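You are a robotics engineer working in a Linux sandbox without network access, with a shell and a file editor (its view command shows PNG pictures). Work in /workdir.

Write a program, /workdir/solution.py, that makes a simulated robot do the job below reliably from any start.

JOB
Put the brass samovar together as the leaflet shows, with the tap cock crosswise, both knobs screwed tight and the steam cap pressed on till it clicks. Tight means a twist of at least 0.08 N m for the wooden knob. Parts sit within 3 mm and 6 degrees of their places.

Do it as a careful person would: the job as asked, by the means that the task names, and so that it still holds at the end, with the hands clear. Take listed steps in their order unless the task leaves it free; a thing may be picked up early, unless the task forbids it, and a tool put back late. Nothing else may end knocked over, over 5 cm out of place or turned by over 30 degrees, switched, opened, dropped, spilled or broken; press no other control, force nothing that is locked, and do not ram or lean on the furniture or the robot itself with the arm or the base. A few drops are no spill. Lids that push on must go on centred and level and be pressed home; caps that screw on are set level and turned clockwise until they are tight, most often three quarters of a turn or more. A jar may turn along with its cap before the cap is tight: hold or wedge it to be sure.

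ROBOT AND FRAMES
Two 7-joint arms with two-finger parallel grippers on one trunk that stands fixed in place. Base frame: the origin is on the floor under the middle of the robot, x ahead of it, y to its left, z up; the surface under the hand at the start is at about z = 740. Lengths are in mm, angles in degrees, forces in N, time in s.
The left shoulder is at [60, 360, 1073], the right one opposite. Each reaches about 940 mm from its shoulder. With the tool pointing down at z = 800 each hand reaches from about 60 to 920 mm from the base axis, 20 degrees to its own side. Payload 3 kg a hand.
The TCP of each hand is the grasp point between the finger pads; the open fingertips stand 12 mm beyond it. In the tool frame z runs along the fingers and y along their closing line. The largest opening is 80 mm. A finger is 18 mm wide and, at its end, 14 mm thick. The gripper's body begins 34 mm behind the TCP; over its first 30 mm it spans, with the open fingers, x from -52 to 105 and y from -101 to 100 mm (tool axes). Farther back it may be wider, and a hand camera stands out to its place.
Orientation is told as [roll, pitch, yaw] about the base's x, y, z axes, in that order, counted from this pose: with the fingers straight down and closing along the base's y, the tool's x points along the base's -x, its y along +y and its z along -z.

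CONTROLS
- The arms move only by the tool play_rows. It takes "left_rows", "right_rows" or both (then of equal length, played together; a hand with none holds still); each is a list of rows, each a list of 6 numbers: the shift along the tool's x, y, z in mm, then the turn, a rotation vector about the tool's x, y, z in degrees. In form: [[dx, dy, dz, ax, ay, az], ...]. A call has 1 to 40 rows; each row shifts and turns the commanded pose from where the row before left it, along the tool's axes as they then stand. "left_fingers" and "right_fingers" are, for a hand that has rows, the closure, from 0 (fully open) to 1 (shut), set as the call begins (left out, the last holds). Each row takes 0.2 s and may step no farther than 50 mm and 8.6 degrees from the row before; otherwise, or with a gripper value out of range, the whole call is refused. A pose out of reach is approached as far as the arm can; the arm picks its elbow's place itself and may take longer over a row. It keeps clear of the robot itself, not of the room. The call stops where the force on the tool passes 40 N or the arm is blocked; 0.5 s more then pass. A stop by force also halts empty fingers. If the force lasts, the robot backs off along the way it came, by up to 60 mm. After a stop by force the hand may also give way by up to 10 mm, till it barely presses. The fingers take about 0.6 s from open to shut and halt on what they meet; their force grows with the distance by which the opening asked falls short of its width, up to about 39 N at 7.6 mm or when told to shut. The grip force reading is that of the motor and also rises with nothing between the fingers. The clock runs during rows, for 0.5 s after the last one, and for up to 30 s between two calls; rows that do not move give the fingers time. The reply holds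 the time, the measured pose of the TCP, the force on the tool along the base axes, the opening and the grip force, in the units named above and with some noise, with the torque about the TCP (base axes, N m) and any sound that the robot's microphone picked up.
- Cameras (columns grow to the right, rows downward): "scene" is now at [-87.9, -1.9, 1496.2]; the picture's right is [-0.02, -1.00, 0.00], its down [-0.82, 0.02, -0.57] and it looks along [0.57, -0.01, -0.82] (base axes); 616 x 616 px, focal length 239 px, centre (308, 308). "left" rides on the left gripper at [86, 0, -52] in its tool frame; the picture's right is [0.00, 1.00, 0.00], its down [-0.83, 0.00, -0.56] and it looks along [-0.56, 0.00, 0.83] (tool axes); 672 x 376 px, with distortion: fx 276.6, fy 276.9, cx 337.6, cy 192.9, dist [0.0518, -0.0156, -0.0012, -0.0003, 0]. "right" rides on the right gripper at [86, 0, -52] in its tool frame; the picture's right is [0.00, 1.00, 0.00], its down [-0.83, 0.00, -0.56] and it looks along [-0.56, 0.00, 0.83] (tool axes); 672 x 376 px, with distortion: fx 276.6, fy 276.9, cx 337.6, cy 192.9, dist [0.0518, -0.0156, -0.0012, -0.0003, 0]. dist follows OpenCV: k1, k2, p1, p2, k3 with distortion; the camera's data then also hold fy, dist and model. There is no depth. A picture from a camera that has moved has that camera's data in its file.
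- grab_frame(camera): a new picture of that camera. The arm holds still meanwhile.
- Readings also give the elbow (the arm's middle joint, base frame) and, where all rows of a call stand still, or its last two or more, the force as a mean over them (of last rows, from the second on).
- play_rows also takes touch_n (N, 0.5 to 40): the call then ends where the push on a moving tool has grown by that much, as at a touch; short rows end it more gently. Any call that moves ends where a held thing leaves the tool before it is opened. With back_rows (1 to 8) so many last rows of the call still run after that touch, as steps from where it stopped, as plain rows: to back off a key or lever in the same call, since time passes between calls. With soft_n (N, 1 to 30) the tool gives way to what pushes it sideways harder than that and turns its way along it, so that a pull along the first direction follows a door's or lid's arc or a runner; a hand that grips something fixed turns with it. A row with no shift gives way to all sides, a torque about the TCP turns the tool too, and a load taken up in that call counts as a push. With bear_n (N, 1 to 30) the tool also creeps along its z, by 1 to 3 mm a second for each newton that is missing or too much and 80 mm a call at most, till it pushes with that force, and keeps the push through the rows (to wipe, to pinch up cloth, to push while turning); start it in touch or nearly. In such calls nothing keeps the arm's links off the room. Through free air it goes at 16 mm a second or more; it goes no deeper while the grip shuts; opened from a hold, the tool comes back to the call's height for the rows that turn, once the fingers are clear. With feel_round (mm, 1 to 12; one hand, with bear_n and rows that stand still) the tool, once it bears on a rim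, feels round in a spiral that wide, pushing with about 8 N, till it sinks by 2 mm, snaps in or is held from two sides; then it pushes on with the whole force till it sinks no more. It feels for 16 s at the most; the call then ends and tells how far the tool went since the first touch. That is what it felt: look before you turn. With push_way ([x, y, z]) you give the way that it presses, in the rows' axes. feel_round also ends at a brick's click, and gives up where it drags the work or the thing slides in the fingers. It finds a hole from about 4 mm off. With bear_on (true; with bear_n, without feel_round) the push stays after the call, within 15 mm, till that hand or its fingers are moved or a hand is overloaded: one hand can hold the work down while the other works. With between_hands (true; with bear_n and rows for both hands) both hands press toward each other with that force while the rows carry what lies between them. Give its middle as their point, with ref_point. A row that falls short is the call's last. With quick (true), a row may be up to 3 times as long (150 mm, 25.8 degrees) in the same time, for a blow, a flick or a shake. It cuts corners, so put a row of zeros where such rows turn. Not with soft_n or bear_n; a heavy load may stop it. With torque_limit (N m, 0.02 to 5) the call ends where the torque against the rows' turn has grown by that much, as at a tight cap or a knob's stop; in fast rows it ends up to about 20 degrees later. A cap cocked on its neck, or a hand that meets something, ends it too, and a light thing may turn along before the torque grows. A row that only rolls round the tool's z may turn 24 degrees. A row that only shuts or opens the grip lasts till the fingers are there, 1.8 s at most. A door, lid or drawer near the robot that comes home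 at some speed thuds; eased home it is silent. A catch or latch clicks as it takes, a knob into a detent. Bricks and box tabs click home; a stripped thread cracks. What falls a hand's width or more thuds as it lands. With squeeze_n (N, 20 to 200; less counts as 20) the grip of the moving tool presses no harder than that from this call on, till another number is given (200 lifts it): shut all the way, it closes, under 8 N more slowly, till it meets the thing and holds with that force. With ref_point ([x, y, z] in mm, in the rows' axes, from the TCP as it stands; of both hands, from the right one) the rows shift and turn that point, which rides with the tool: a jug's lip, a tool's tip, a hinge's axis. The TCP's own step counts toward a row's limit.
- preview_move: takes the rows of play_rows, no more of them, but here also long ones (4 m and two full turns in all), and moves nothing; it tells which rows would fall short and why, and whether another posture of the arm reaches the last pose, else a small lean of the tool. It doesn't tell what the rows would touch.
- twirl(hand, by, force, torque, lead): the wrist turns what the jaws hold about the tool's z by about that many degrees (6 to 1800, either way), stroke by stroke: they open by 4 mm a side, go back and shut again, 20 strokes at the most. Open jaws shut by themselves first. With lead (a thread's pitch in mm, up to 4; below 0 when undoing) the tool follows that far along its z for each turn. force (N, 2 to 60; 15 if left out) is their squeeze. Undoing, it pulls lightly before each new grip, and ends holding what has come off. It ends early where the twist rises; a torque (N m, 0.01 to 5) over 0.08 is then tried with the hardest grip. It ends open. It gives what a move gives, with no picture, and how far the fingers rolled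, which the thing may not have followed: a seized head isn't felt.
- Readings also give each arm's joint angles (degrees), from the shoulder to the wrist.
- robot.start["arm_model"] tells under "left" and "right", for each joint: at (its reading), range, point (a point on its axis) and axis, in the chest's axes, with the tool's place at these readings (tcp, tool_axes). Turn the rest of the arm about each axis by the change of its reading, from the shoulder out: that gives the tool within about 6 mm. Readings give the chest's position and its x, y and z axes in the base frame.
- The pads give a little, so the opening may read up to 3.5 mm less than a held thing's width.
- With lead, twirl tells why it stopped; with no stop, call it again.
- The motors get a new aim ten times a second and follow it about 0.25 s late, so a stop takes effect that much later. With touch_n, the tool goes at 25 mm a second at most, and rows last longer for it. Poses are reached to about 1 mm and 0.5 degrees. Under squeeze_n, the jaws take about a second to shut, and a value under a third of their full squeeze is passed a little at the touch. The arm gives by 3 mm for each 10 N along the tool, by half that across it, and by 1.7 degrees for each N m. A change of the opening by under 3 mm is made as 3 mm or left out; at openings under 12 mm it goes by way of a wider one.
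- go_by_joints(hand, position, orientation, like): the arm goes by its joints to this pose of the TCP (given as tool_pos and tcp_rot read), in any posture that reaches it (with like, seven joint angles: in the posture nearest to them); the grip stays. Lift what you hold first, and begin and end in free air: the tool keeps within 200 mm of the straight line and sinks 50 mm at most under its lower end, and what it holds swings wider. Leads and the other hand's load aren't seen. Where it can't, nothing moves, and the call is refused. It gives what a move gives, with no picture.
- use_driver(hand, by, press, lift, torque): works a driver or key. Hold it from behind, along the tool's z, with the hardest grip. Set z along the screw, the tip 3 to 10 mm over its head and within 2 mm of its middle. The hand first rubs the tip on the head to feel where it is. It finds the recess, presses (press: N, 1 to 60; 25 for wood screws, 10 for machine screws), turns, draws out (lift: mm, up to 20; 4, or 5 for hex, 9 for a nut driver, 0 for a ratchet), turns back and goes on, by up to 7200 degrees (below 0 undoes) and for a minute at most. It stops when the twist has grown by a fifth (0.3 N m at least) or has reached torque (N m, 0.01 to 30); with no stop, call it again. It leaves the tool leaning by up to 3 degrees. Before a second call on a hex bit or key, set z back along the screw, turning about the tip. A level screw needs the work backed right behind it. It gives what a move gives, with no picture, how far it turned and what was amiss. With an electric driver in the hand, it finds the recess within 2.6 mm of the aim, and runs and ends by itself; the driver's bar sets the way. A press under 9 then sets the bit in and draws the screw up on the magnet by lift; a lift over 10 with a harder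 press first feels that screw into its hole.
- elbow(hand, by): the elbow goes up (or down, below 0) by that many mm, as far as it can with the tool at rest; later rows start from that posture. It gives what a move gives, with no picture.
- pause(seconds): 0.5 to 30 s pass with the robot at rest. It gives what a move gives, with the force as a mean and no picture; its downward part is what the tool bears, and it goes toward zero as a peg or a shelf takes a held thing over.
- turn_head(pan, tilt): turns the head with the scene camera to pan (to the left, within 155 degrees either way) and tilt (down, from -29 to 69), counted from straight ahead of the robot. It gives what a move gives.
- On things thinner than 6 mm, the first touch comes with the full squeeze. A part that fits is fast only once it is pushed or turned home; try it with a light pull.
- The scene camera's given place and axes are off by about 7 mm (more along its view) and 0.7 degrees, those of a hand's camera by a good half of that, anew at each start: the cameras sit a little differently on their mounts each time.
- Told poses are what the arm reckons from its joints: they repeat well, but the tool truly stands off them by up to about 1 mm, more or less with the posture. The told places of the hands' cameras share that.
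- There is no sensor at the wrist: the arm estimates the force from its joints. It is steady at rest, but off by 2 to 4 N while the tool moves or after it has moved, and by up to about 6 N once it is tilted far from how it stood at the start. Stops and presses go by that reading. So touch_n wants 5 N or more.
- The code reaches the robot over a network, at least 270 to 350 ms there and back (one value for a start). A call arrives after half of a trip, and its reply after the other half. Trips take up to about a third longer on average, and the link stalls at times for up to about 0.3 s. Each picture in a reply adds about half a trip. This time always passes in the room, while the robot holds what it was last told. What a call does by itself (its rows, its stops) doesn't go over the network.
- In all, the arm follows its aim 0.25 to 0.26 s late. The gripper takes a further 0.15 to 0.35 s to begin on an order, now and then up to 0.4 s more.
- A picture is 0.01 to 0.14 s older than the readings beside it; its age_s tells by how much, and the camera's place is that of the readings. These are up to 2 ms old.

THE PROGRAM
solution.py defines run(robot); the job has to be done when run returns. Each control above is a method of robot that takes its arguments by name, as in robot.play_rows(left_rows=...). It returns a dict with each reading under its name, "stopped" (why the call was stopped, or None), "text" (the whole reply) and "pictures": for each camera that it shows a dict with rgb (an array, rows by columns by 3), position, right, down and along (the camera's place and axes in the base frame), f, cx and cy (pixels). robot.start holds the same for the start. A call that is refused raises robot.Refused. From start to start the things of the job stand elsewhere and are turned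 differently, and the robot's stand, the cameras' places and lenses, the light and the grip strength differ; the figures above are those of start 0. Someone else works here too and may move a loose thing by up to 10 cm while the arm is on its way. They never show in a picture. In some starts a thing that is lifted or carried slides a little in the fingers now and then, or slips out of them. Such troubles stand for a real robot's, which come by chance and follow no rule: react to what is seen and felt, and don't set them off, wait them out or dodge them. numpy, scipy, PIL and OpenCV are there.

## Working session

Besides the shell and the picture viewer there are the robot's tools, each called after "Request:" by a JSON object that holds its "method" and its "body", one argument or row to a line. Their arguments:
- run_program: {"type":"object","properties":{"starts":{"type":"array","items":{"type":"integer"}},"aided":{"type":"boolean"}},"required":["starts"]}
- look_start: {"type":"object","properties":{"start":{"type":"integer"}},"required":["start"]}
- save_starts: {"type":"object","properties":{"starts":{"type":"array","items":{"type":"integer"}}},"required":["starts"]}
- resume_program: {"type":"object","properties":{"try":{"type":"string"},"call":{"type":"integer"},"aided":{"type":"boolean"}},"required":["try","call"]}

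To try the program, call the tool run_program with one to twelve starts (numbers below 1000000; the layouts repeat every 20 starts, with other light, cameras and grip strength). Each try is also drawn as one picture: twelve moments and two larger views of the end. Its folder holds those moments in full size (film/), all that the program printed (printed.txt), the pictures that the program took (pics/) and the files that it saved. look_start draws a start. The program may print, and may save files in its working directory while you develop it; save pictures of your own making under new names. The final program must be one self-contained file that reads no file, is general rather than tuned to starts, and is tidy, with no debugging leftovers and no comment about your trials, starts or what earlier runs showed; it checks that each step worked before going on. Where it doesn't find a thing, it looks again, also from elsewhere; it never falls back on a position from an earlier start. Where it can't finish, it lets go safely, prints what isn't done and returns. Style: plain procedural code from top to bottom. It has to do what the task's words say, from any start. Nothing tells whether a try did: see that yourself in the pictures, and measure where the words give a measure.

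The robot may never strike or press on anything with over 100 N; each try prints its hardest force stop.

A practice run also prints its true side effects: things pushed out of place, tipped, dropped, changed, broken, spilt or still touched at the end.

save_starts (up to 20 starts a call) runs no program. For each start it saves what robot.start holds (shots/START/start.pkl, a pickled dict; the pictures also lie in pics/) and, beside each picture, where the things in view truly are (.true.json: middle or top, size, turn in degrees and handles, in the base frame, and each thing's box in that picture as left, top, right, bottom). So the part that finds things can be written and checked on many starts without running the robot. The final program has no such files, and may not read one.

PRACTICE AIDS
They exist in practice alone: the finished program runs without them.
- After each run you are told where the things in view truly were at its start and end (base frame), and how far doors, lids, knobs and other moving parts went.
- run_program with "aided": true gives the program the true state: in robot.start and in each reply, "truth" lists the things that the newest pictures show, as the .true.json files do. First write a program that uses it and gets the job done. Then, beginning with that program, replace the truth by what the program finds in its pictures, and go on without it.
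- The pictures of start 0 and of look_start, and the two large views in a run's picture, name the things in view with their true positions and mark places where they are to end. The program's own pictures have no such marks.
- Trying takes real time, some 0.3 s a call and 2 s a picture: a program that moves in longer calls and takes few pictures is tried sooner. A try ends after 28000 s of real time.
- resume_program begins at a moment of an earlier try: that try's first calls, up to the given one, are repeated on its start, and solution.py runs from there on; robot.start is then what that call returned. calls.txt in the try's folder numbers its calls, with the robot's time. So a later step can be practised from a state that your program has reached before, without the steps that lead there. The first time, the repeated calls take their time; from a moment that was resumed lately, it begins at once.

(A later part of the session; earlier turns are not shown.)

```bash
cd /workdir && sed -n 641,1230p solution.py
```

```text
# ---------------------------------------------------------------- moving

def call(control, **arguments):
    reply = getattr(LINK['robot'], control)(**arguments)
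    if 'left_tool_pos' in reply:
        LINK['readings'] = reply
        LINK['heard'] += str(reply.get('heard', ''))
    return reply


def reading(hand, name):
    return LINK['readings'][hand + '_' + name]


def tool_of(hand):
    pose = shift(*BIAS.get(hand, np.zeros(3)) + reading(hand, 'tool_pos'))
    pose[:3, :3] = Rotation.from_euler('xyz', reading(hand, 'tcp_rot'), degrees=True).as_matrix()
    return pose @ DOWN


def play(hand, rows, width=None, **options):
    """Play rows, however many; gives the last reply."""
    if width is not None:
        options[hand + '_fingers'] = float(np.clip(1 - width / 80, 0, 1))
    for first in range(0, len(rows), 40):
        reply = call('play_rows', **{hand + '_rows': rows[first:first + 40]}, **options)
        if reply['stopped']:
            break
    return reply


def rows_along(poses, step):
    """Rows that lead through the poses. They are given in tenths; each makes up for the last one's rounding."""
    rows, here = [], poses[0]
    for start, end in zip(poses, poses[1:]):
        way, spin = (end - start)[:3, 3], rotation_of(inverse(start) @ end)
        count = int(max(length(way) / step, length(spin) / 8.3)) + 1
        for share in np.arange(1, count + 1) / count:
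            change = inverse(here) @ shift(*way * share) @ start @ turn(*spin * share)
            rows.append([round(float(value), 1) for value in (*change[:3, 3], *rotation_of(change))])
            here = here @ shift(*rows[-1][:3]) @ turn(*rows[-1][3:])
    return rows


def miss(hand, goal):
    """How far the tool is from a goal, a degree counting as 2 mm."""
    error = inverse(tool_of(hand)) @ goal
    return max(length(error[:3, 3]), 2 * length(rotation_of(error)))


def origin(hand):
    """Where the next rows start from. The joints' play is averaged out; a load's sag is not."""
    if hand not in AIM or miss(hand, AIM[hand]) > 1.5:
        return tool_of(hand)
    error = inverse(AIM[hand]) @ tool_of(hand)
    return AIM[hand] @ nudge(np.eye(4), 0.4 * np.r_[error[:3, 3], rotation_of(error)])


def follow(hand, poses, step, **options):
    """Go through the poses; gives why the move was stopped, or None."""
    stopped = play(hand, rows_along([origin(hand), *poses], step) + [STILL], **options)['stopped']
    AIM[hand] = tool_of(hand) if stopped else poses[-1]
    return stopped


def slide(hand, goal, step, **options):
    return follow(hand, [goal], step, **options)


def move(hand, goal, step, **options):
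    """A straight move that nothing should stop."""
    stopped = slide(hand, goal, step, **options)
    if stopped:
        raise Trouble(f'the {hand} hand was stopped ({stopped})')


def settle(hand, goal):
    """Take out what is left of the way to a pose in free air."""
    for limit in (0.5, 0.7, 0.9):
        if miss(hand, goal) > limit:
            move(hand, goal, 10)
    if miss(hand, goal) > 2.5:
        raise Trouble(f'the {hand} hand does not get to its goal')


def polar(hand, tool, roll):
    """A tool pose as bearing and distance from the shoulder, height, lean and unwound yaw."""
    away = tool[:3, 3] - shoulder(hand)
    hinge = np.cross((0, 0, -1), tool[:3, 2])
    lean = hinge * np.degrees(np.arccos(np.clip(-tool[2, 2], -1, 1))) / max(length(hinge), 1e-9)
    yaw = bearing(-(turn(*-lean) @ tool)[:3, 0])
    wound = bearing(away) + SIDE[hand] * roll
    return np.array([bearing(away), length(away[:2]), tool[2, 3], *lean[:2], wound + wrap(yaw - wound)])


def from_polar(hand, values):
    """The tool pose for polar values, drawn in or out to where the arm reaches."""
    angle, distance, height, lean_x, lean_y, yaw = values
    outward = np.array([np.cos(np.radians(angle)), np.sin(np.radians(angle)), 0])
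    tool = turn(lean_x, lean_y) @ turn(z=yaw) @ DOWN
    tool[:3, 3] = shoulder(hand) * (1, 1, 0) + distance * outward + (0, 0, height)
    for _ in range(2):
        reach = stretch(hand, tool)
        tool[:3, 3] += outward * (np.clip(reach, 230, 708) - reach)
    return tool


def route(hand, goal, height, step):
    """Poses that rise to a height, swing round the shoulder and come down on the goal."""
    start = polar(hand, tool_of(hand), reading(hand, 'joint angles')[6])
    end = polar(hand, goal, posture(hand, goal)[3])
    corners = [start, start.copy(), end.copy(), end]
    corners[1][2] = corners[2][2] = height
    poses = []
    for here, there in zip(corners, corners[1:]):
        change = there - here
        way = length([np.radians(change[0]) * max(here[1], there[1]), change[1], change[2]])
        count = int(np.ceil(max((way - 1) / (0.95 * step), length(change[3:]) / 8, 0)))
        poses += [from_polar(hand, here + change * k / count) for k in range(1, count + 1)]
    return poses[:-1] + [goal]


# ---------------------------------------------------------------- what is in the way

def carried(part):
    """Is a part in a hand, or fitted on one that is?"""
    return part in dict(HELD.values()) or part in FITTED and carried(SEATS[part][0])


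def standing(*without):
    return {part: pose for part, pose in POSE.items() if part not in without and not carried(part)}


def update(part, pose):
    """Note a part's pose; what is fitted on it goes along."""
    for other in FITTED:
        if SEATS[other][0] == part and other in POSE:
            update(other, pose @ (inverse(POSE[part]) @ POSE[other] if part in POSE else shift(*SEATS[other][1])))
    POSE[part] = pose


def points_of(part):
    return np.vstack([shape['points'] for shape in SHAPES[kind(part)]])


def middle_of(part, pose):
    return apply(pose, (0, 0, points_of(part)[:, 2].max() / 2))


def size_of(part, pose):
    """How far a part reaches out sideways from its middle."""
    return length((apply(pose, points_of(part)) - middle_of(part, pose))[:, :2]).max()


def cylinders_of(part, pose):
    rows = []
    for shape in SHAPES[kind(part)]:
        points = apply(pose, shape['points'])
        (x, y), radius = cv2.minEnclosingCircle(points[:, :2].astype(np.float32))
        rows.append((x, y, radius, points[:, 2].max()))
    return np.array(rows)


def obstacles(*without):
    return np.vstack([ROOM['clutter']] + [cylinders_of(*item) for item in standing(*without).items()])


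def map_clutter(views):
    """Cylinders for what else stands on the table. The wide thing is the leaflet, which leans back."""
    share, weight = ground_map(views, [free_pixels(view, POSE) for view in views], 'table', 0)
    covered = ((share * weight < 0.5) & (weight > 0.5) & ROOM['top']).astype(np.uint8)
    covered = cv2.morphologyEx(covered, cv2.MORPH_OPEN, np.ones((9, 9), np.uint8))
    _, labels, stats, _ = cv2.connectedComponentsWithStats(covered)
    leaning = np.minimum(5.7 * np.cumsum(covered, axis=0), 275)
    tops = TABLE + np.where(stats[labels, cv2.CC_STAT_WIDTH] > 60, leaning, 180)
    cylinders = np.dstack([GROUND[..., :2], np.full(tops.shape, 11), tops])
    return cylinders[::4, ::4][covered[::4, ::4] > 0]


def inland(points):
    """How far points are from the table's edge."""
    cells = (np.reshape(points, (-1, 3))[:, :2] - GROUND[0, 0, :2]) / 4
    return 4 * sample(ROOM['inland'], cells[:, ::-1])


def room_round(balls, cylinders):
    return min(gap(balls, cylinders), (balls[:, 2] - balls[:, 3]).min() - TABLE)


def clearance(hand, tool, cylinders):
    """The room round an arm and what it holds."""
    balls = [arm_balls(hand, tool), finger_balls(tool, reading(hand, 'opening') if hand in HELD else 80)]
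    if hand in HELD:
        part, hold = HELD[hand]
        balls.append(balls_at(apply(tool @ hold, points_of(part)[::3]), 12))
    return room_round(np.vstack(balls), cylinders)


def cruise(hand, goal, width=None):
    """Go to a pose through free air, no higher than it takes to clear everything."""
    cylinders, step = obstacles(), 25 if hand in HELD else 45
    for height in np.arange(max(tool_of(hand)[2, 3], goal[2, 3]), 1250, 20):
        poses = route(hand, goal, height, step)
        if all(clearance(hand, pose, cylinders) > 14 for pose in poses if pose[2, 3] > height - 2):
            break
    else:
        raise Trouble(f'there is no clear way for the {hand} hand')
    stopped = follow(hand, poses, step + 3, width=width)
    if stopped:
        raise Trouble(f'the {hand} hand was stopped on its way ({stopped})')


def untwist(hand):
    """Turn an upper arm that has wound itself round back. Where it stands upright, that hardly moves the tool."""
    outward = 23 * SIDE[hand]
    cruise(hand, from_polar(hand, (outward, 565, 1080, 0, 0, outward)))
    for distance, height in ((505, 1140), (565, 1140), (470, 1160), (620, 1160), (505, 1180)):
        goal = from_polar(hand, (outward, distance, height, 0, 0, outward))
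        if abs(reading(hand, 'joint angles')[2]) > 30:
            with suppress(LINK['robot'].Refused):
                call('go_by_joints', hand=hand, position=goal[:3, 3].tolist(), orientation=[0, 0, outward],
                     like=[-23, 0, 0, 110, 0, 70, 0])
    AIM.pop(hand)


def travel(hand, goal, width=None):
    """Cruise to a pose, starting and ending in the elbow-up posture that the plans count on."""
    if abs(reading(hand, 'joint angles')[2]) > 70:
        untwist(hand)
    cruise(hand, goal, width)
    sag = posture(hand, goal)[1][2] - reading(hand, 'elbow')[2]
    if sag > 25:
        call('elbow', hand=hand, by=float(sag))
    if miss(hand, goal) > 4:
        settle(hand, goal)


def parking(hand):
    return tool_at((430, 520 * SIDE[hand], 1080))


def park(hand):
    if miss(hand, parking(hand)) > 20:
        travel(hand, parking(hand), None if hand in HELD else 80)


# ---------------------------------------------------------------- choosing grips and places

def side_grip(rest, height, yaw, tilt):
    """The tool pose on a lying part, at some height of its axis, with the fingertips off the table."""
    point = apply(rest, (0, 0, height))
    tool = tool_at(point, yaw, tilt) @ shift(z=min(0, point[2] - 13.3 - abs(tilt) / 8))
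    return inverse(rest) @ tool


def grips(part, pose, final):
    """Ways to take a part, for fitting it (final) or just moving it: cost, tool pose on it, width."""
    name, rest, tilts = kind(part), rest_of(part, pose), (0, -10, 10, -20, 20)
    if rest[2, 2] < -0.9:
        return [(abs(tilt) / 2, side_grip(rest, -1.5, yaw, tilt), SIDE_GRIPS[name][0][1])
                for yaw in range(0, 360, 15) for tilt in ([50] if final else tilts)]
    if lies(part, pose) and rest[2, 2] < 0.4:
        (end, thin), (middle, thick), long = SIDE_GRIPS[name]
        if final or middle is None:
            return [(0, side_grip(rest, end, 0, -np.degrees(np.arcsin(rest[2, 2]))), thin)]
        return [(abs(tilt) / 2 + abs(skew) + 12 * bool(yaw % 180), side_grip(rest, middle, yaw + skew, tilt),
                 long if yaw % 180 else thick)
                for yaw in range(0, 360, 90 if long else 180) for skew in (0, -15, 15)
                for tilt in (*tilts, -30, 30, -45, 45)]
    height, width = GRIPS[name]
    yaws = {'cock': (0, 180), 'teapot': (-40, -20, 0, 20, 40, 140, 160, 180, 200, 220)}.get(name, range(0, 360, 15))
    if lies(part, pose):
        yaws = [bearing(rest[2]), bearing(-rest[2])]
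    elif name == 'cock':
        tilts = (-25, -21) if final else (*tilts, -25)
    elif final and name in ('knob', 'cap'):
        tilts = [0]
    elif name == 'lid' and 'knob 1' in FITTED:
        yaws = [yaw for yaw in yaws if 30 <= yaw % 90 <= 60]
    elif name == 'boiler' and 'lid' in FITTED:
        height += 11.5
    # The heavy tap is least likely to tip the boiler in the fingers if they close along it.
    return [(abs(tilt - tilts[0]) / 2 + (name == 'boiler') * abs(yaw % 180 - 90) / 12,
             tool_at((0, 0, height + (name != 'cock') * abs(tilt) / 10), yaw, tilt), width)
            for yaw in yaws for tilt in tilts]


def opening_for(width):
    return min(80, width + 13)


def strain(hand, tool, width, cylinders, finger_cylinders):
    """What a tool pose costs in lack of room and reach; inf if the arm cannot take it."""
    if not (in_reach(hand, tool) and in_reach(hand, raised(tool, 55))):
        return np.inf
    room = min(room_round(arm_balls(hand, tool), cylinders) + 2, gap(finger_balls(tool, width), finger_cylinders))
    reach, roll = stretch(hand, tool), posture(hand, tool)[3]
    if room < 2.5:
        return np.inf
    return max(0, 22 - room) + max(0, abs(roll) - 70) / 12 + max(0, reach - 650, 280 - reach) / 5


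def plan(part, options, goals, hands=HANDS, support=None):
    """The cheapest way to take a part to one of the goals: hand, grip, width and goal, or None.

    Each goal comes with a cost of its own; a goal of None is left open till the part is stood up.
    """
    cylinders, beside = obstacles(part), obstacles(part, support)
    best, choice = np.inf, None
    for hand in hands:
        costs = [cost + strain(hand, POSE[part] @ grip, opening_for(width), cylinders, beside)
                 for cost, grip, width in options]
        for index in np.argsort(costs):
            _, grip, width = options[index]
            for extra, goal in goals:
                total = costs[index] + extra
                if total < best - 0.5 and goal is not None:
                    total += strain(hand, goal @ grip, opening_for(width), cylinders, beside)
                    total += length(rotation_of(inverse(POSE[part]) @ goal)) / 60
                if total < best - 0.5:
                    best, choice = total, (hand, grip, width, goal)
    return choice


def spins(part, seat):
    """The poses, each with a cost, in which a part may go on its seat."""
    if part == 'boiler':
        return [(abs(yaw), shift(*seat[:3, 3]) @ turn(z=bearing(ROOM['site'][:3, 0]) + yaw)) for yaw in (0, -12, 12)]
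    yaws = {'lid': [0], 'teapot': [0], 'cock': (0, 180)}.get(part, range(0, 360, 15))
    return [(0, seat @ turn(z=yaw)) for yaw in yaws]


def tower_on(site):
    return cylinders_of('boiler', raised(site, SEATS['boiler'][1][2]))


def least_strain(pose, options, hands, cylinders):
    return min(strain(hand, pose @ grip, opening_for(width), cylinders, cylinders)
               for hand in hands for _, grip, width in options)


def ease_of_taking(part, pose, hands, cylinders):
    """The least strain with which a part that allows only a few grips can be taken for fitting."""
    options = grips(part, pose, True)
    return 0 if len(options) > 4 else least_strain(pose, options, hands, cylinders)


def spare_places(part, hand, rest):
    """Free places for a part on the table where a hand works with ease, each with a cost."""
    spots = GROUND[::5, ::5].reshape(-1, 3)
    around = np.vstack([obstacles(part), tower_on(ROOM['site'])])
    cylinders = np.vstack([around, tower_on(ROOM['site']) + (0, 0, 75, 0)])
    size = size_of(part, rest)
    free = (length(spots[:, None, :2] - cylinders[:, :2]) - cylinders[:, 2]).min(1) - size
    away = spots - shoulder(hand)
    costs = (np.maximum(0, 100 - free) + np.maximum(0, np.abs(length(away[:, :2]) - 500) - 90)
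             + np.maximum(0, 150 - inland(spots)) / 3 + length((spots - POSE[part][:3, 3])[:, :2]) / 15) / 3
    costs[(free < 20) | (inland(spots) < size + 55) | (np.abs(spots[:, 1]) > 470)] = np.inf
    places = []
    for _ in range(5):
        index = costs.argmin()
        for yaw in range(0, 360, 30):
            place = resting(rest, *spots[index, :2], yaw)
            places.append((costs[index] + 2 * ease_of_taking(part, place, [hand], around), place))
        costs[length(spots - spots[index]) < 70] = np.inf
    return places


def loose():
    """The parts that may be moved about on the table."""
    return standing('foot', 'block', *FITTED)


def under_boiler(part):
    """Is it the boiler, with what is on it, that keeps both hands from a loose part?"""
    options = grips(part, POSE[part], False)
    fitted, lifted = (least_strain(POSE[part], options, HANDS, obstacles(*without)) for without in (loose(), SEATS))
    return 'boiler' in FITTED and lifted < fitted == np.inf


def elbow_room(part, tower):
    """How much room is to spare between the samovar's site and the hand that is to take a part."""
    needed = 100 if lies(part, POSE[part]) or part == 'cock' else 85
    return gap(balls_at(middle_of(part, POSE[part]), needed), tower) + 35 * (part == 'grate')


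def in_the_way(part, site):
    """Would a part be hard to take with the samovar on a site, as far as that is built by then?"""
    around = obstacles(*SEATS, 'foot')
    if part != 'grate':
        around = np.vstack([around, tower_on(site)])
    if part.startswith('teapot'):
        around = np.vstack([around, cylinders_of('teapot', raised(site, 232))])
    return (elbow_room(part, tower_on(site)) < 0
            or least_strain(POSE[part], grips(part, POSE[part], True), HANDS, around) == np.inf)


def site_cost(site, slack):
    """What speaks against building the samovar on a site."""
    spot, fixed, tower = site[:3, 3], obstacles(*SEATS, 'foot'), tower_on(site)
    if (max(length((spot - shoulder(hand))[:2]) for hand in HANDS) > 690 + slack or inland(spot) < 90 - slack
            or gap(balls_at(spot, 90 - slack), np.vstack([fixed, cylinders_of('boiler', POSE['boiler'])])) < 0
            or gap(balls_at(spot + (0, 0, 170), 150 - slack), fixed) < 0):
        return np.inf
    at_tap = site @ tool_at((122.5, 0, 132), 180, -25)
    rooms = [elbow_room(part, tower) for part in loose() if part != 'boiler']
    return (sum(min(250, strain(hand, at_tap, 50, fixed, fixed) / 3) for hand in HANDS)
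            + sum(100 if room < 0 else max(0, 40 - room) / 3 for room in rooms))


def choose_site():
    """The best site that both arms reach; the foot's own place is preferred."""
    here = POSE['foot'][:3, 3]
    best = (np.inf, None)
    for spot in [here, *block(np.arange(440, 661, 20), np.arange(-120, 121, 20), [TABLE])]:
        for tap in (180, 150, 210, 120, 240):
            site = shift(*spot[:2], TABLE) @ turn(z=tap)
            cost = site_cost(site, 12 if spot is here else 0)
            if cost == np.inf:
                break
            cost += abs(tap - 180) / 10 + (0 if spot is here else 70 + abs(spot[0] - 560) / 20 + abs(spot[1]) / 15)
            best = min(best, (cost, site), key=lambda option: option[0])
    if best[1] is None:
        raise Trouble('there is no room to build the samovar')
    return best[1]


def plan_move(part, hands):
    """A way to take a part to a free place; one that lies is taken by its end, if that is free."""
    pose = POSE[part]
    choice = lies(part, pose) and plan(part, grips(part, pose, True), [(0, None)], hands)
    for hand in hands:
        choice = choice or plan(part, grips(part, pose, False), spare_places(part, hand, rest_of(part, pose)), [hand])
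    return choice


def plan_fitting(part, seat, hands):
    return plan(part, grips(part, POSE[part], True), spins(part, seat), hands, SEATS[part][0])


def meeting(giver, part, grip):
    """The part's pose for a handover, low over the table where both arms have room, and the taker's grip."""
    cylinders, taker = obstacles(part) + (0, 0, 10, 10), OTHER[giver]
    take = tool_at((0, 0, GRIPS[kind(part)][0]), 180 + bearing(grip[:3, 2]), -25 if part == 'cock' else 0)
    tilt = -np.degrees(np.arccos(grip[:3, 2] @ take[:3, 2])) / 2
    slopes = {yaw: tool_at((0, 0, 0), yaw - 90 * SIDE[giver], tilt) @ inverse(grip) for yaw in (0, -25, 25)}
    spots = block(np.arange(380, 701, 40), np.arange(-280, 281, 40), np.arange(820, 1100, 30))
    costs = ((spots[:, 2] - 820) / 4 + np.maximum(0, 170 - inland(spots)) / 2 + np.abs(spots[:, 1]) / 50
             + np.maximum(0, 130 - length((spots - POSE['foot'][:3, 3])[:, :2])))
    best = (np.inf, None)
    for index in costs.argsort():
        for yaw, slope in slopes.items():
            pose, cost = shift(*spots[index]) @ slope, costs[index] + abs(yaw) / 5
            back = pose @ shift(z=75) @ take
            for hand, tool in ((giver, pose @ grip), (taker, pose @ take), (taker, back @ shift(z=-45)),
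                               (taker, back @ turn(z=80 * SIDE[giver]))):
                if cost < best[0]:
                    cost += strain(hand, tool, 45, cylinders, cylinders)
            best = min(best, (cost, pose), key=lambda option: option[0])
    if best[1] is None:
        raise Trouble('there is no room for a handover')
    return best[1], take


# ---------------------------------------------------------------- looking

LEVEL = (4, 4, 2, 0, 0, 0)
TURNING = (4, 4, 2, 0, 0, 5)
ANY_WAY = (3, 3, 3, 3, 3, 5)
ROUND = ('lid', 'foot', 'crown', 'teapot lid', 'grate')
LARGEST_FIRST = ('boiler', 'lid', 'foot', 'teapot', 'block', 'crown', 'grate', 'teapot lid', 'cock',
                 'knob 2', 'knob 1', 'cap')


def snap(hand):
    """A view from a hand's camera. Its told place is steadier than the tool's, and so corrects that."""
    view = make_view(hand, call('grab_frame', camera=hand)['pictures'][hand], reading(hand, 'opening'))
    BIAS[hand] = BIAS.get(hand, 0) + 0.25 * (view['tool'] - tool_of(hand))[:3, 3]
    return view


def look(hand, point, rolls=(90, -90)):
    """Views of a point from close above. Opposite views cancel what is left of the mount's error."""
    park(OTHER[hand])
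    away, cylinders = point - shoulder(hand), obstacles()
    for height in np.arange(point[2] + 70, 1250, 15):
        tools = {roll: from_polar(hand, (bearing(away), length(away[:2]), height, 0, 0,
                                         bearing(away) + SIDE[hand] * roll)) for roll in range(-90, 91, 30)}
        if min(clearance(hand, tool, cylinders) for tool in tools.values()) > 22:
            break
    views = []
    for roll in rolls if reading(hand, 'joint angles')[6] > 0 else rolls[::-1]:
        travel(hand, tools[roll], 80)
        views.append(snap(hand))
    return views


def top_of(part):
    return np.append(middle_of(part, POSE[part])[:2], cylinders_of(part, POSE[part])[:, 3].max())


def variants(part, pose):
    """A pose on the table and, if that is easily mistaken for it, the one that points the other way."""
    if part in ('boiler', 'teapot') or lean_of(pose) > 45:
        return [pose, nudge(pose, np.array([0, 0, 0, 0, 0, 180]), middle_of(part, pose))]
    if part == 'crown':
        return [pose, nudge(pose, np.array([0, 0, 0, 180, 0, 0]), middle_of(part, pose))]
    return [pose]


def turn_lid(pose, known, views):
    """The lid's pose, turned so that its studs and then its vent lie where the views show them."""
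    def best(poses, label):
        return max(poses, key=lambda trial: contrast('lid', {**known, 'lid': trial}, views, label))

    pose = best([pose @ turn(z=yaw) for yaw in np.arange(0, 180, 2)], 'stud')
    pose = refine({**known, 'lid': pose}, {'lid': (0, 0, 0, 0, 0, 2)}, views, (3, 2), 'stud')[0]['lid']
    return best([pose @ turn(z=yaw) for yaw in (0, 178, 179, 180, 181, 182, -2, -1, 1, 2)], 'vent')


def fit_on_table(part, pose, known, views):
    """The exact pose of a part on the table from the nearest views, and the share of its outline seen."""
    near = sorted(views, key=lambda view: length(view['camera'][:3, 3] - pose[:3, 3]))[:6]
    freedom = LEVEL if part in ROUND and not lies(part, pose) else TURNING
    poses, shares = refine({**known, part: pose}, {part: freedom}, near, (9, 6, 4, 2.5, 2))
    return raised(poses[part], TABLE + rest_of(part, pose)[2, 3] - poses[part][2, 3]), shares[part]


def candidates(part, views, known, region):
    return [option for rest in rests(part) for option in search(part, rest, views, known, region)[:2]]


def identify(part, views, known, region, belief=None):
    """The pose of a part within a region of the table, or None; an earlier belief has to be clearly beaten."""
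    found = candidates(part, views, known, region)
    least = max([0.15] + [0.6 * score for score, _ in found])
    fits = [fit_on_table(part, variant, known, views)
            for score, pose in found if score > least for variant in variants(part, pose)]
    needed = {'knob': 0.56, 'cap': 0.56, 'cock': 0.5, 'crown': 0.42}.get(kind(part), 0.33)
    if belief is not None:
        pose, share = fit_on_table(part, belief, known, views)
        fits.append((pose, share + 0.04))
        needed *= 0.75
    return max([(None, needed), *fits], key=lambda option: option[1])[0]


def survey(turn_by):
    """Views of the whole table from both hands."""
    views = []
    height = max(1075, obstacles()[:, 3].max(initial=0) + 45)
    for hand in HANDS:
        park(OTHER[hand])
        for x, y, tilt in ((430, 130, 10), (630, 130, 5), (630, 420, 5), (430, 420, 10)):
            travel(hand, tool_at((x, y * SIDE[hand], height), -turn_by * SIDE[hand], tilt), 80)
            views.append(snap(hand))
    park('right')
    return views


def find_samovar(views):
    """Follow the samovar if it has been pushed along the table."""
    if refine(standing(), {'boiler': TURNING}, views, (9, 6, 4, 2.5, 2))[1]['boiler'] < 0.35:
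        region = length((GROUND - POSE['boiler'][:3, 3])[..., :2]) < 150
        found = search('boiler', shift(*SEATS['boiler'][1]), views, standing('foot', *FITTED), region)
        for _, pose in found[:1]:
            update('foot', shift(*(pose - POSE['boiler'])[:2, 3]) @ POSE['foot'])


def on_seat(part):
    """Was the part that is being fitted last known to be at its seat?"""
    return (part == STEPS[0] and part in POSE and SEATS[part][0] in POSE
            and length((POSE[part] - seat_of(part))[:3, 3]) < 25)


def find_parts(views):
    """Find all loose parts anew. One that was put on the samovar and is not on the table is still there."""
    known = {}
    if 'boiler' in FITTED:
        find_samovar(views)
        known = {part: POSE[part] for part in POSE if part == 'foot' or part in FITTED}
    for part in LARGEST_FIRST:
        if part not in known and part not in FITTED:
            pose = identify(part, views, known, ROOM['top'])
            if pose is not None:
                update(part, pose)
            elif on_seat(part):
                FITTED.add(part)
            else:
                POSE.pop(part, None)
```

```bash
cd /workdir && sed -n 1231,1783p solution.py
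```

```text
        if part in POSE:
            known[part] = POSE[part]
    ROOM['clutter'] = map_clutter(views)


def missing():
    return [part for part in ('foot', *SEATS) if part not in POSE and part not in FITTED]


def look_closer(views):
    """Views from close above the spots that look most like a missing part."""
    found = [(score, middle_of(part, pose)) for part in missing()
             for score, pose in candidates(part, views, standing(), ROOM['top'])]
    spots = []
    for _, (x, y, _) in sorted(found, key=lambda option: -option[0]):
        spot = np.array([x, y, TABLE + 50])
        if all(length(spot - other) > 50 for other in spots):
            spots.append(spot)
    return [view for spot in spots[:2] for view in look(hands_for(shift(*spot))[0], spot)]


def calibrate(views):
    """Correct the cameras' mounts by the round parts on the table."""
    known = standing()
    freedom = {part: (10, 10, 0, 0, 0, 0) for part in ROUND if part in known}
    if not freedom:
        raise Trouble('none of the round parts is to be seen')
    POSE.update(refine(known, freedom, views, (12, 8, 5, 3, 2), tune=HANDS)[0])


def take_stock():
    """Survey the table, closer and from other angles while a part is missing; the first survey also calibrates."""
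    views, first = [], not ROOM.get('calibrated')
    for turn_by in (0, 45, -45):
        views += survey(turn_by)
        if first and not turn_by:
            ROOM['top'] = table_top(views)
            ROOM['inland'] = distance_transform_edt(np.pad(ROOM['top'], 1))[1:-1, 1:-1]
            POSE.clear()
            for part in ('boiler', 'lid', 'foot'):
                POSE.update({part: pose for _, pose in search(part, UPRIGHT, views, standing(), ROOM['top'])[:1]})
            calibrate(views)
        find_parts(views)
        if missing():
            views += look_closer(views)
            find_parts(views)
        if not missing():
            break
    if first:
        for hand in HANDS:
            part = min((part for part in ROUND if part in POSE),
                       key=lambda part: abs(length((POSE[part][:3, 3] - shoulder(hand))[:2]) - 480))
            views += look(hand, top_of(part), (90, 0, -90))
        calibrate(views)
        POSE.update({part: fit_on_table(part, pose, standing(), views)[0] for part, pose in POSE.items()})
        ROOM['calibrated'] = True


def locate(hand, part):
    """Measure a loose part from close by, following it if it has been moved a little."""
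    for _ in range(3):
        expected, known = middle_of(part, POSE[part]), standing(part)
        views = look(hand, top_of(part))
        region = ROOM['top'] & (length((GROUND - expected)[..., :2]) < 140)
        pose = identify(part, views, known, region, POSE[part])
        if pose is None:
            break
        update(part, turn_lid(pose, known, views) if part == 'lid' else pose)
        if length((middle_of(part, pose) - expected)[:2]) < 20:
            return
    raise Trouble(f'the {part} is not where it was')


def freedom_of(support):
    return TURNING if support in ('boiler', 'lid', 'teapot') else LEVEL


def seat_of(part):
    """Where a part belongs. Tightening the knobs drags the lid clockwise, so it goes on a little short."""
    lead = 2.5 if part == 'lid' and 'knob 2' not in FITTED else 0
    return POSE[SEATS[part][0]] @ shift(*SEATS[part][1]) @ turn(z=lead)


def find_seat(hand, part):
    """Measure the place where a part is to go."""
    support, offset, entry, label = SEATS[part]
    views = look(hand, seat_of(part)[:3, 3] + (0, 0, entry))
    known, shares = refine(standing(part, 'grate'), {support: freedom_of(support)}, views, (10, 6, 4, 2.5, 2))
    if shares[support] < 0.2:
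        raise Trouble(f'the {support} is not where it was')
    update(support, raised(known[support], POSE[support][2, 3] - known[support][2, 3]))
    if label:
        known, shares = refine(known, {support: (1.5, 1.5, 1, 0, 0, 0)}, views, (4, 2.5, 2), label)
        if shares[support] < 0.25:
            raise Trouble(f'the place for the {part} is not to be seen')
    seat = seat_of(part)
    seat[:2, 3] = apply(known[support], offset)[:2]
    return seat


def guesses(part, askew):
    """The parts' poses as they should be and as they may be: with the support dragged round, or the part askew."""
    known, support = standing(), SEATS[part][0]
    drags = [known[support] @ turn(z=yaw) @ inverse(known[support])
             for yaw in {'lid': (0, -5, -10, -15, -22, 5), 'boiler': (0, -8, 8)}.get(support, [0])]
    along = [support] if part == 'lid' else [support, part]
    poses = [known[part] @ turn(z=way) @ shift(x=lean / 2, z=lean / 3) @ turn(y=lean) @ turn(z=-way)
             for way in range(0, 360, 30) for lean in (9, 18) if askew and support != 'lid']
    return ([{**known, **{name: drag @ known[name] for name in along}} for drag in drags]
            + [{**known, part: pose} for pose in poses])


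def inspect(hand, part):
    """Measure a part on the samovar: is it down in its place, and does it point the right way?"""
    support = SEATS[part][0]
    for rolls, askew in (((90, -90), False), ((60, 0, -60), True)):
        views = look(hand, top_of(part), rolls)
        reaches = (12, 8, 6, 4, 2.5, 2) if askew else (8, 6, 4, 2.5, 2)
        fits = [refine(guess, {part: ANY_WAY, support: freedom_of(support)}, views, reaches)
                for guess in guesses(part, askew)]
        poses, shares = max(fits, key=lambda option: sum(option[1].values()))
        if shares[part] > 0.3:
            break
    else:
        FITTED.discard(part)
        raise Trouble(f'the {part} is not on the {support}')
    update(support, raised(poses[support], POSE[support][2, 3] - poses[support][2, 3]))
    error = inverse(raised(seat_of(part), (poses[support] - POSE[support])[2, 3])) @ poses[part]
    # A knob or the cap hides its own mark on the lid, and the cock's flat plate shows its height poorly.
    seated = (length(error[:2, 3]) < (8 if support == 'lid' else 3.5) and lean_of(error) < 6
              and -5 < error[2, 3] < (6.5 if part == 'cock' else 3))
    yaw = bearing(error[:3, 0]) if part in ('boiler', 'cock', 'lid', 'teapot') else 0
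    update(part, seat_of(part) @ (shift(*error[:2, 3]) @ turn(z=yaw) if seated else error))
    return seated, part == 'boiler' or abs(wrap(2 * yaw) / 2) < 3.2


def spout_end(hand):
    """The height on the boiler at which a hand's camera, in front of the tap, sees the spout end."""
    view, heights = snap(hand), np.arange(24, -2, -0.5)
    pixels = project(view, apply(POSE['boiler'], block([157], (-1.5, 0, 1.5), heights)))
    profile = sample(view['edges']['brass'], pixels).reshape(3, -1).mean(0)
    falls = profile[:-2] - profile[2:]
    return heights[1 + falls.argmax()] if falls.max() > 0.07 else None


# ---------------------------------------------------------------- taking and setting down

def squeeze(hand, part, pose, grip, width):
    """Shut the fingers on a part, farther back if they jam on its shoulder, and check that they have it."""
    for _ in range(3):
        settle(hand, pose @ grip)
        jammed = play(hand, [STILL] * 2, 0)['stopped']
        if not jammed and -5 < reading(hand, 'opening') - width < 4:
            HELD[hand] = (part, inverse(grip))
            return
        play(hand, [STILL] * 2, opening_for(width))
        if not jammed:
            break
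        grip = grip @ shift(z=-1.5)
    FITTED.discard(part)
    raise Trouble(f'the {hand} hand did not get the {part}')


def grasp(hand, part, grip, width):
    """Take hold of a part; for a loose one, after a last look that it is still there."""
    tool = POSE[part] @ grip
    travel(hand, raised(tool, 55), opening_for(width))
    if part not in FITTED:
        poses, shares = refine(standing(), {part: (1, 1, 1, 0, 0, 0)}, [snap(hand)], (3, 2))
        if shares[part] < 0.15 or length((poses[part] - POSE[part])[:2, 3]) > 2.5:
            raise Trouble(f'the {part} is no longer where it was seen')
    move(hand, raised(tool, 4), 5, touch_n=8)
    squeeze(hand, part, POSE[part], grip, width)


def pick(hand, part, grip, width):
    grasp(hand, part, grip, width)
    FITTED.discard(part)
    FAST.discard(part)
    move(hand, raised(tool_of(hand), 25), 10)


def tool_for(hand, pose):
    """The tool pose that brings what a hand holds to a pose."""
    return pose @ inverse(HELD[hand][1])


def upright_in(hand):
    """Does a hand hold its part by the upper end?"""
    return HELD[hand][1][2, 2] < -0.8


def release(hand):
    """Open the fingers and draw them away upward."""
    del HELD[hand]
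    tool = tool_of(hand)
    play(hand, [STILL] * 2, opening_for(reading(hand, 'opening')))
    slide(hand, raised(tool, 45), 15)


def lower(hand, goal, touch=6):
    """Let a held part sink till it touches; gives how far above its goal that was."""
    tool = tool_for(hand, goal)
    slide(hand, raised(tool, -6), 2, touch_n=touch)
    if reading(hand, 'opening') < 6:
        raise Trouble(f'the {HELD[hand][0]} has slipped from the {hand} hand')
    return tool_of(hand)[2, 3] - tool[2, 3]


def set_down(hand, place, slid=9):
    """Set a held part down; it may touch as much too early as it can have slid in the fingers."""
    part = HELD[hand][0]
    travel(hand, tool_for(hand, raised(place, 35)))
    if lower(hand, place) > slid:
        ROOM['clutter'] = np.vstack([ROOM['clutter'], cylinders_of(part, place)])
        raise Trouble(f'something is in the way under the {part}')
    release(hand)
    update(part, place)


def set_aside(hand, slid=9):
    """Set what a hand holds down on a free place."""
    part = HELD[hand][0]
    rest = UPRIGHT if upright_in(hand) else rest_of(part, POSE[part])
    cylinders, width = obstacles(), opening_for(reading(hand, 'opening'))
    places = [(cost + strain(hand, tool_for(hand, place), width, cylinders, cylinders), place)
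              for cost, place in spare_places(part, hand, rest)]
    cost, place = min(places, key=lambda option: option[0])
    if cost == np.inf:
        raise Trouble(f'there is no free place for the {part}')
    set_down(hand, place, slid)


def hand_over(giver):
    """Pass a part that is held by its lower end to the other hand, which takes it by its upper end."""
    taker, (part, hold) = OTHER[giver], HELD[giver]
    pose, take = meeting(giver, part, inverse(hold))
    width, views = GRIPS[kind(part)][1], []
    travel(giver, tool_for(giver, pose))
    pose = tool_of(giver) @ hold
    back = pose @ shift(z=75) @ take
    travel(taker, back @ shift(z=-45), max(45, opening_for(width)))
    for tool in (back @ turn(z=80 * SIDE[giver]), back):
        move(taker, tool, 30)
        views.append(snap(taker))
        views[-1]['fingers'] += [(shape, tool_of(giver)) for shape in finger_pieces(reading(giver, 'opening'))]
    if reading(giver, 'opening') < 6:
        raise Trouble(f'the {part} has slipped from the {giver} hand')
    poses, shares = refine({part: pose}, {part: (2.5, 2.5, 2.5, 0.5, 0.5, 0.5)}, views, (10, 6, 4, 2.5, 2))
    if shares[part] > 0.25:
        pose = poses[part]
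    move(taker, pose @ shift(z=30) @ take, 15, width=opening_for(width))
    move(taker, pose @ take, 4, touch_n=8)
    squeeze(taker, part, pose, take, width)
    del HELD[giver]
    POSE[part] = pose
    play(giver, [STILL] * 2, min(80, max(width, reading(giver, 'opening')) + 17))
    slide(giver, tool_of(giver) @ shift(z=-70), 15)
    move(taker, tool_of(taker) @ shift(z=-25), 15)
    park(giver)


def rearrange(wanted):
    """Carry a part to a free place and stand it up there. If it is hemmed in, a neighbour goes instead."""
    spot = middle_of(wanted, POSE[wanted])
    apart = {part: length((middle_of(part, pose) - spot)[:2]) - size_of(part, pose) for part, pose in loose().items()}
    for part in sorted(apart, key=apart.get):
        choice = apart[part] < 130 and plan_move(part, hands_for(POSE[part]))
        if not choice:
            continue
        hand = choice[0]
        locate(hand, part)
        choice = plan_move(part, [hand])
        if choice:
            _, grip, width, place = choice
            pick(hand, part, grip, width)
            if place is not None:
                set_down(hand, place)
            elif upright_in(hand):
                set_aside(hand)
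            else:
                hand_over(hand)
                set_aside(OTHER[hand])
            return


# ---------------------------------------------------------------- fitting

PROBES = [(radius * np.cos(angle), radius * np.sin(angle))
          for radius, count in ((0, 1), (1.2, 6), (2.4, 10), (0, 1), (3.6, 14), (0, 1))
          for angle in np.linspace(0, 2 * np.pi, count, endpoint=False)]


def hover(hand, goal, height):
    travel(hand, tool_for(hand, raised(goal, height + 30)))
    move(hand, tool_for(hand, raised(goal, height)), 4, touch_n=7)


def insert(hand, part, goal):
    """Lower a part onto its seat, feeling round where it meets a rim.

    One that has slid in the fingers is home early; that shows once a rim has been felt higher up.
    """
    height, home = SEATS[part][2] + 6, min(0.75 * SEATS[part][2], 8.5)
    hover(hand, goal, height)
    for x, y in PROBES:
        aim = shift(x, y) @ goal
        settle(hand, tool_for(hand, raised(aim, height)))
        height = lower(hand, aim, 8 if part == 'cap' else 6)
        if height < -4.5:
            raise Trouble(f'there is nothing under the {part}')
        if height < home:
            return
        home, height = np.clip(height - 3.5, home, 12), height + 7
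        move(hand, tool_for(hand, raised(aim, height)), 5)
    raise Trouble(f'the {part} does not go into its place')


def insert_cock(hand, goal):
    """The boiler tips under a push on its tap too light to feel, so the camera watches whether the tap gives."""
    hover(hand, goal, 27)
    for offset in (0, -1.8, 1.8, -3.6, 3.6, -5.4, 5.4):
        tool = tool_for(hand, goal @ shift(x=offset))
        settle(hand, raised(tool, 27))
        at_rest = spout_end(hand)
        if at_rest is None:
            raise Trouble('the tap is not to be seen')
        for height in (16.5, 9):
            move(hand, raised(tool, height), 2)
            end = spout_end(hand)
            if end is None or end < at_rest - 2.7:
                break
        else:
            move(hand, raised(tool, 1.2), 2)
            return
        move(hand, raised(tool, 27), 3)
    raise Trouble('the cock does not go into the tap')


def screw_tight(hand, goal):
    """Twirl a knob down, each turn from over its stud and clear of the lid's collar; tells whether it got tight."""
    spot = (*tool_of(hand)[:2, 3], tool_for(hand, goal)[2, 3] + 2.5)
    for _ in range(10):
        stopped = call('twirl', hand=hand, by=360, force=15, torque=0.13, lead=0.8)['stopped']
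        if 'torque asked' in str(stopped):
            return True
        if reading(hand, 'opening') < 6:
            break
        settle(hand, tool_at(spot, bearing(-tool_of(hand)[:3, 0])))
    return False


def press(hand, forces):
    """Push down ever harder till there is a click, then take the push off again; tells whether it clicked."""
    for force in forces:
        if 'snap' not in LINK['heard']:
            play(hand, [STILL] * 10, bear_n=force)
    for _ in range(3):
        push = reading(hand, 'wrist_force')[2]
        if push > 4:
            slide(hand, raised(tool_of(hand), 0.3 * (push - 2)), 3)
    return 'snap' in LINK['heard']


def press_cap(hand):
    """Press the cap on in the grip or, if it takes more than the grip holds, with the shut fingertips."""
    tool = tool_of(hand)
    if press(hand, (12, 20)):
        return True
    play(hand, [STILL] * 2, opening_for(reading(hand, 'opening')))
    slide(hand, raised(tool, 22), 10)
    play(hand, [STILL] * 2, 0)
    slide(hand, raised(tool, 22) @ shift(y=5), 5)
    return press(hand, (8, 16, 24, 30))


def fasten(hand, part, goal):
    """Make a part that is in its place fast in the way it takes, and let go of it."""
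    FITTED.add(part)
    update(part, goal)
    if screw_tight(hand, goal) if kind(part) == 'knob' else part != 'cap' or press_cap(hand):
        FAST.add(part)
    release(hand)


def put_in(hand, part, goal):
    LINK['heard'] = ''
    if part == 'cock':
        insert_cock(hand, goal)
    else:
        insert(hand, part, goal)
    fasten(hand, part, goal)


def lift_boiler_off(part):
    """Stand the boiler aside again to get at a part that has rolled under it. The crown would be in the way."""
    choice = 'crown' not in FITTED and plan_move('boiler', HANDS)
    if choice:
        hand, grip, width, place = choice
        park(OTHER[hand])
        STEPS.insert(0, 'boiler')
        pick(hand, 'boiler', grip, width)
        set_down(hand, place)
        rearrange(part)


def take_for_fitting(part):
    """Get a part from the table into a hand that can fit it: gives the hand and the part's goal."""
    for _ in range(5):
        choice = not lies(part, POSE[part]) and plan_fitting(part, seat_of(part), HANDS)
        if not choice:
            if under_boiler(part):
                lift_boiler_off(part)
                raise Trouble(f'the {part} was out of reach under the boiler')
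            rearrange(part)
            continue
        hand = choice[0]
        seat = find_seat(hand, part)
        locate(hand, part)
        choice = not lies(part, POSE[part]) and plan_fitting(part, seat, [hand])
        if choice:
            _, grip, width, goal = choice
            pick(hand, part, grip, width)
            return hand, goal
    raise Trouble(f'there is no way to take the {part}')


def put_right(hand, part):
    """Check a part on the samovar; one that is loose, turned or askew is taken hold of again and put right."""
    for tries_left in (2, 1, 0):
        fast = part in FAST or kind(part) not in ('grate', 'knob', 'cap')
        seated, straight = (fast, True) if part == 'grate' else inspect(hand, part)
        if fast and seated and straight:
            FAULTY.discard(part)
            return
        choice = tries_left and plan_fitting(part, seat_of(part), HANDS)
        if not choice:
            break
        hand, grip, width, goal = choice
        park(OTHER[hand])
        if SEATS[part][0] == 'lid':
            grasp(hand, part, grip, width)
            fasten(hand, part, POSE[part])
        elif seated:
            grasp(hand, part, grip, width)
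            follow(hand, [tool_for(hand, raised(pose, 1.5)) for pose in (POSE[part], goal)], 1)
            move(hand, tool_for(hand, goal), 1)
            fasten(hand, part, goal)
        else:
            pick(hand, part, grip, width)
            put_in(hand, part, goal)
    FAULTY.add(part)


def fit(part):
    """Fit a part, unless it is on already, and check it."""
    if part not in POSE:
        raise Trouble(f'the {part} is not to be found')
    hand = hands_for(seat_of(part))[0]
    if part not in FITTED:
        hand, goal = take_for_fitting(part)
        put_in(hand, part, goal)
    put_right(hand, part)
    if SEATS[part][0] == 'lid':
        SHAPES['lid'] += [piece(shape['colour'], shape['points'] + SEATS[part][1]) for shape in SHAPES[kind(part)]]
        del POSE[part]


# ---------------------------------------------------------------- the job

def prepare_site():
    """Stand the foot where both arms reach it, with room all round."""
    def choose(hands):
        choice = plan('foot', grips('foot', POSE['foot'], True), spins('foot', ROOM['site']), hands)
        if not choice:
            raise Trouble('the foot cannot be taken where it is')
        return choice

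    ROOM['site'] = choose_site()
    for part in 2 * list(loose()):
        if part != 'boiler' and in_the_way(part, ROOM['site']):
            rearrange(part)
    if length((ROOM['site'] - POSE['foot'])[:2, 3]) > 5:
        hand = choose(HANDS)[0]
        locate(hand, 'foot')
        _, grip, width, place = choose([hand])
        pick(hand, 'foot', grip, width)
        set_down(hand, place)


def assemble():
    """Go on with the leaflet from where the work stands."""
    for part in {'foot', 'boiler'} - set(POSE):
        raise Trouble(f'the {part} is not to be found')
    if 'boiler' not in FITTED:
        prepare_site()
    while STEPS:
        fit(STEPS[0])
        del STEPS[0]


def note_drop(hand):
    """A part that has slipped out right over its seat counts as being on it, till a look tells otherwise."""
    part, hold = HELD.pop(hand)
    pose = tool_of(hand) @ hold
    if part == STEPS[0] and length((pose - seat_of(part))[:2, 3]) < 15:
        FITTED.add(part)
        update(part, shift(*seat_of(part)[:3, 3]) @ turn(z=bearing(pose[:3, 0])))


def let_go():
    """Get both hands free and clear, setting down what they hold."""
    call('pause', seconds=1.5)
    for hand in sorted(HANDS, key=lambda hand: hand in HELD):
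        if hand in HELD and reading(hand, 'opening') < 6:
            note_drop(hand)
        if hand in HELD and HELD[hand][0] in FITTED:
            release(hand)
        elif tool_of(hand)[2, 3] < 1060:
            slide(hand, raised(tool_of(hand), 55) if hand in HELD else tool_of(hand) @ shift(z=-55), 10)
    for hand in list(HELD):
        park(OTHER[hand])
        set_aside(hand, 27)
    for hand in HANDS:
        park(hand)


def run(robot):
    LINK.update(robot=robot, readings=robot.start, heard='')
    ROOM['clutter'] = np.zeros((0, 4))
    # Screwing and pressing can turn the lid and the cock, so these two are checked again.
    STEPS[:] = ['grate', 'boiler', 'cock', 'lid', 'knob 1', 'knob 2', 'cap', 'lid', 'cock',
                'crown', 'teapot', 'teapot lid', 'cock']
    troubles = []
    while STEPS and len(troubles) < 24:
        try:
            if troubles:
                let_go()
            take_stock()
            assemble()
        except Exception as trouble:
            print(trouble)
            troubles.append(str(trouble))
            if troubles[-5:].count(str(trouble)) == 5:
                break
    for _ in range(3):
        try:
            let_go()
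            break
        except Exception as trouble:
            print(trouble)
    undone = [part for part in SEATS if part in STEPS or part in FAULTY]
    print('not done: ' + ', '.join(undone) if undone else 'the samovar is put together')
```

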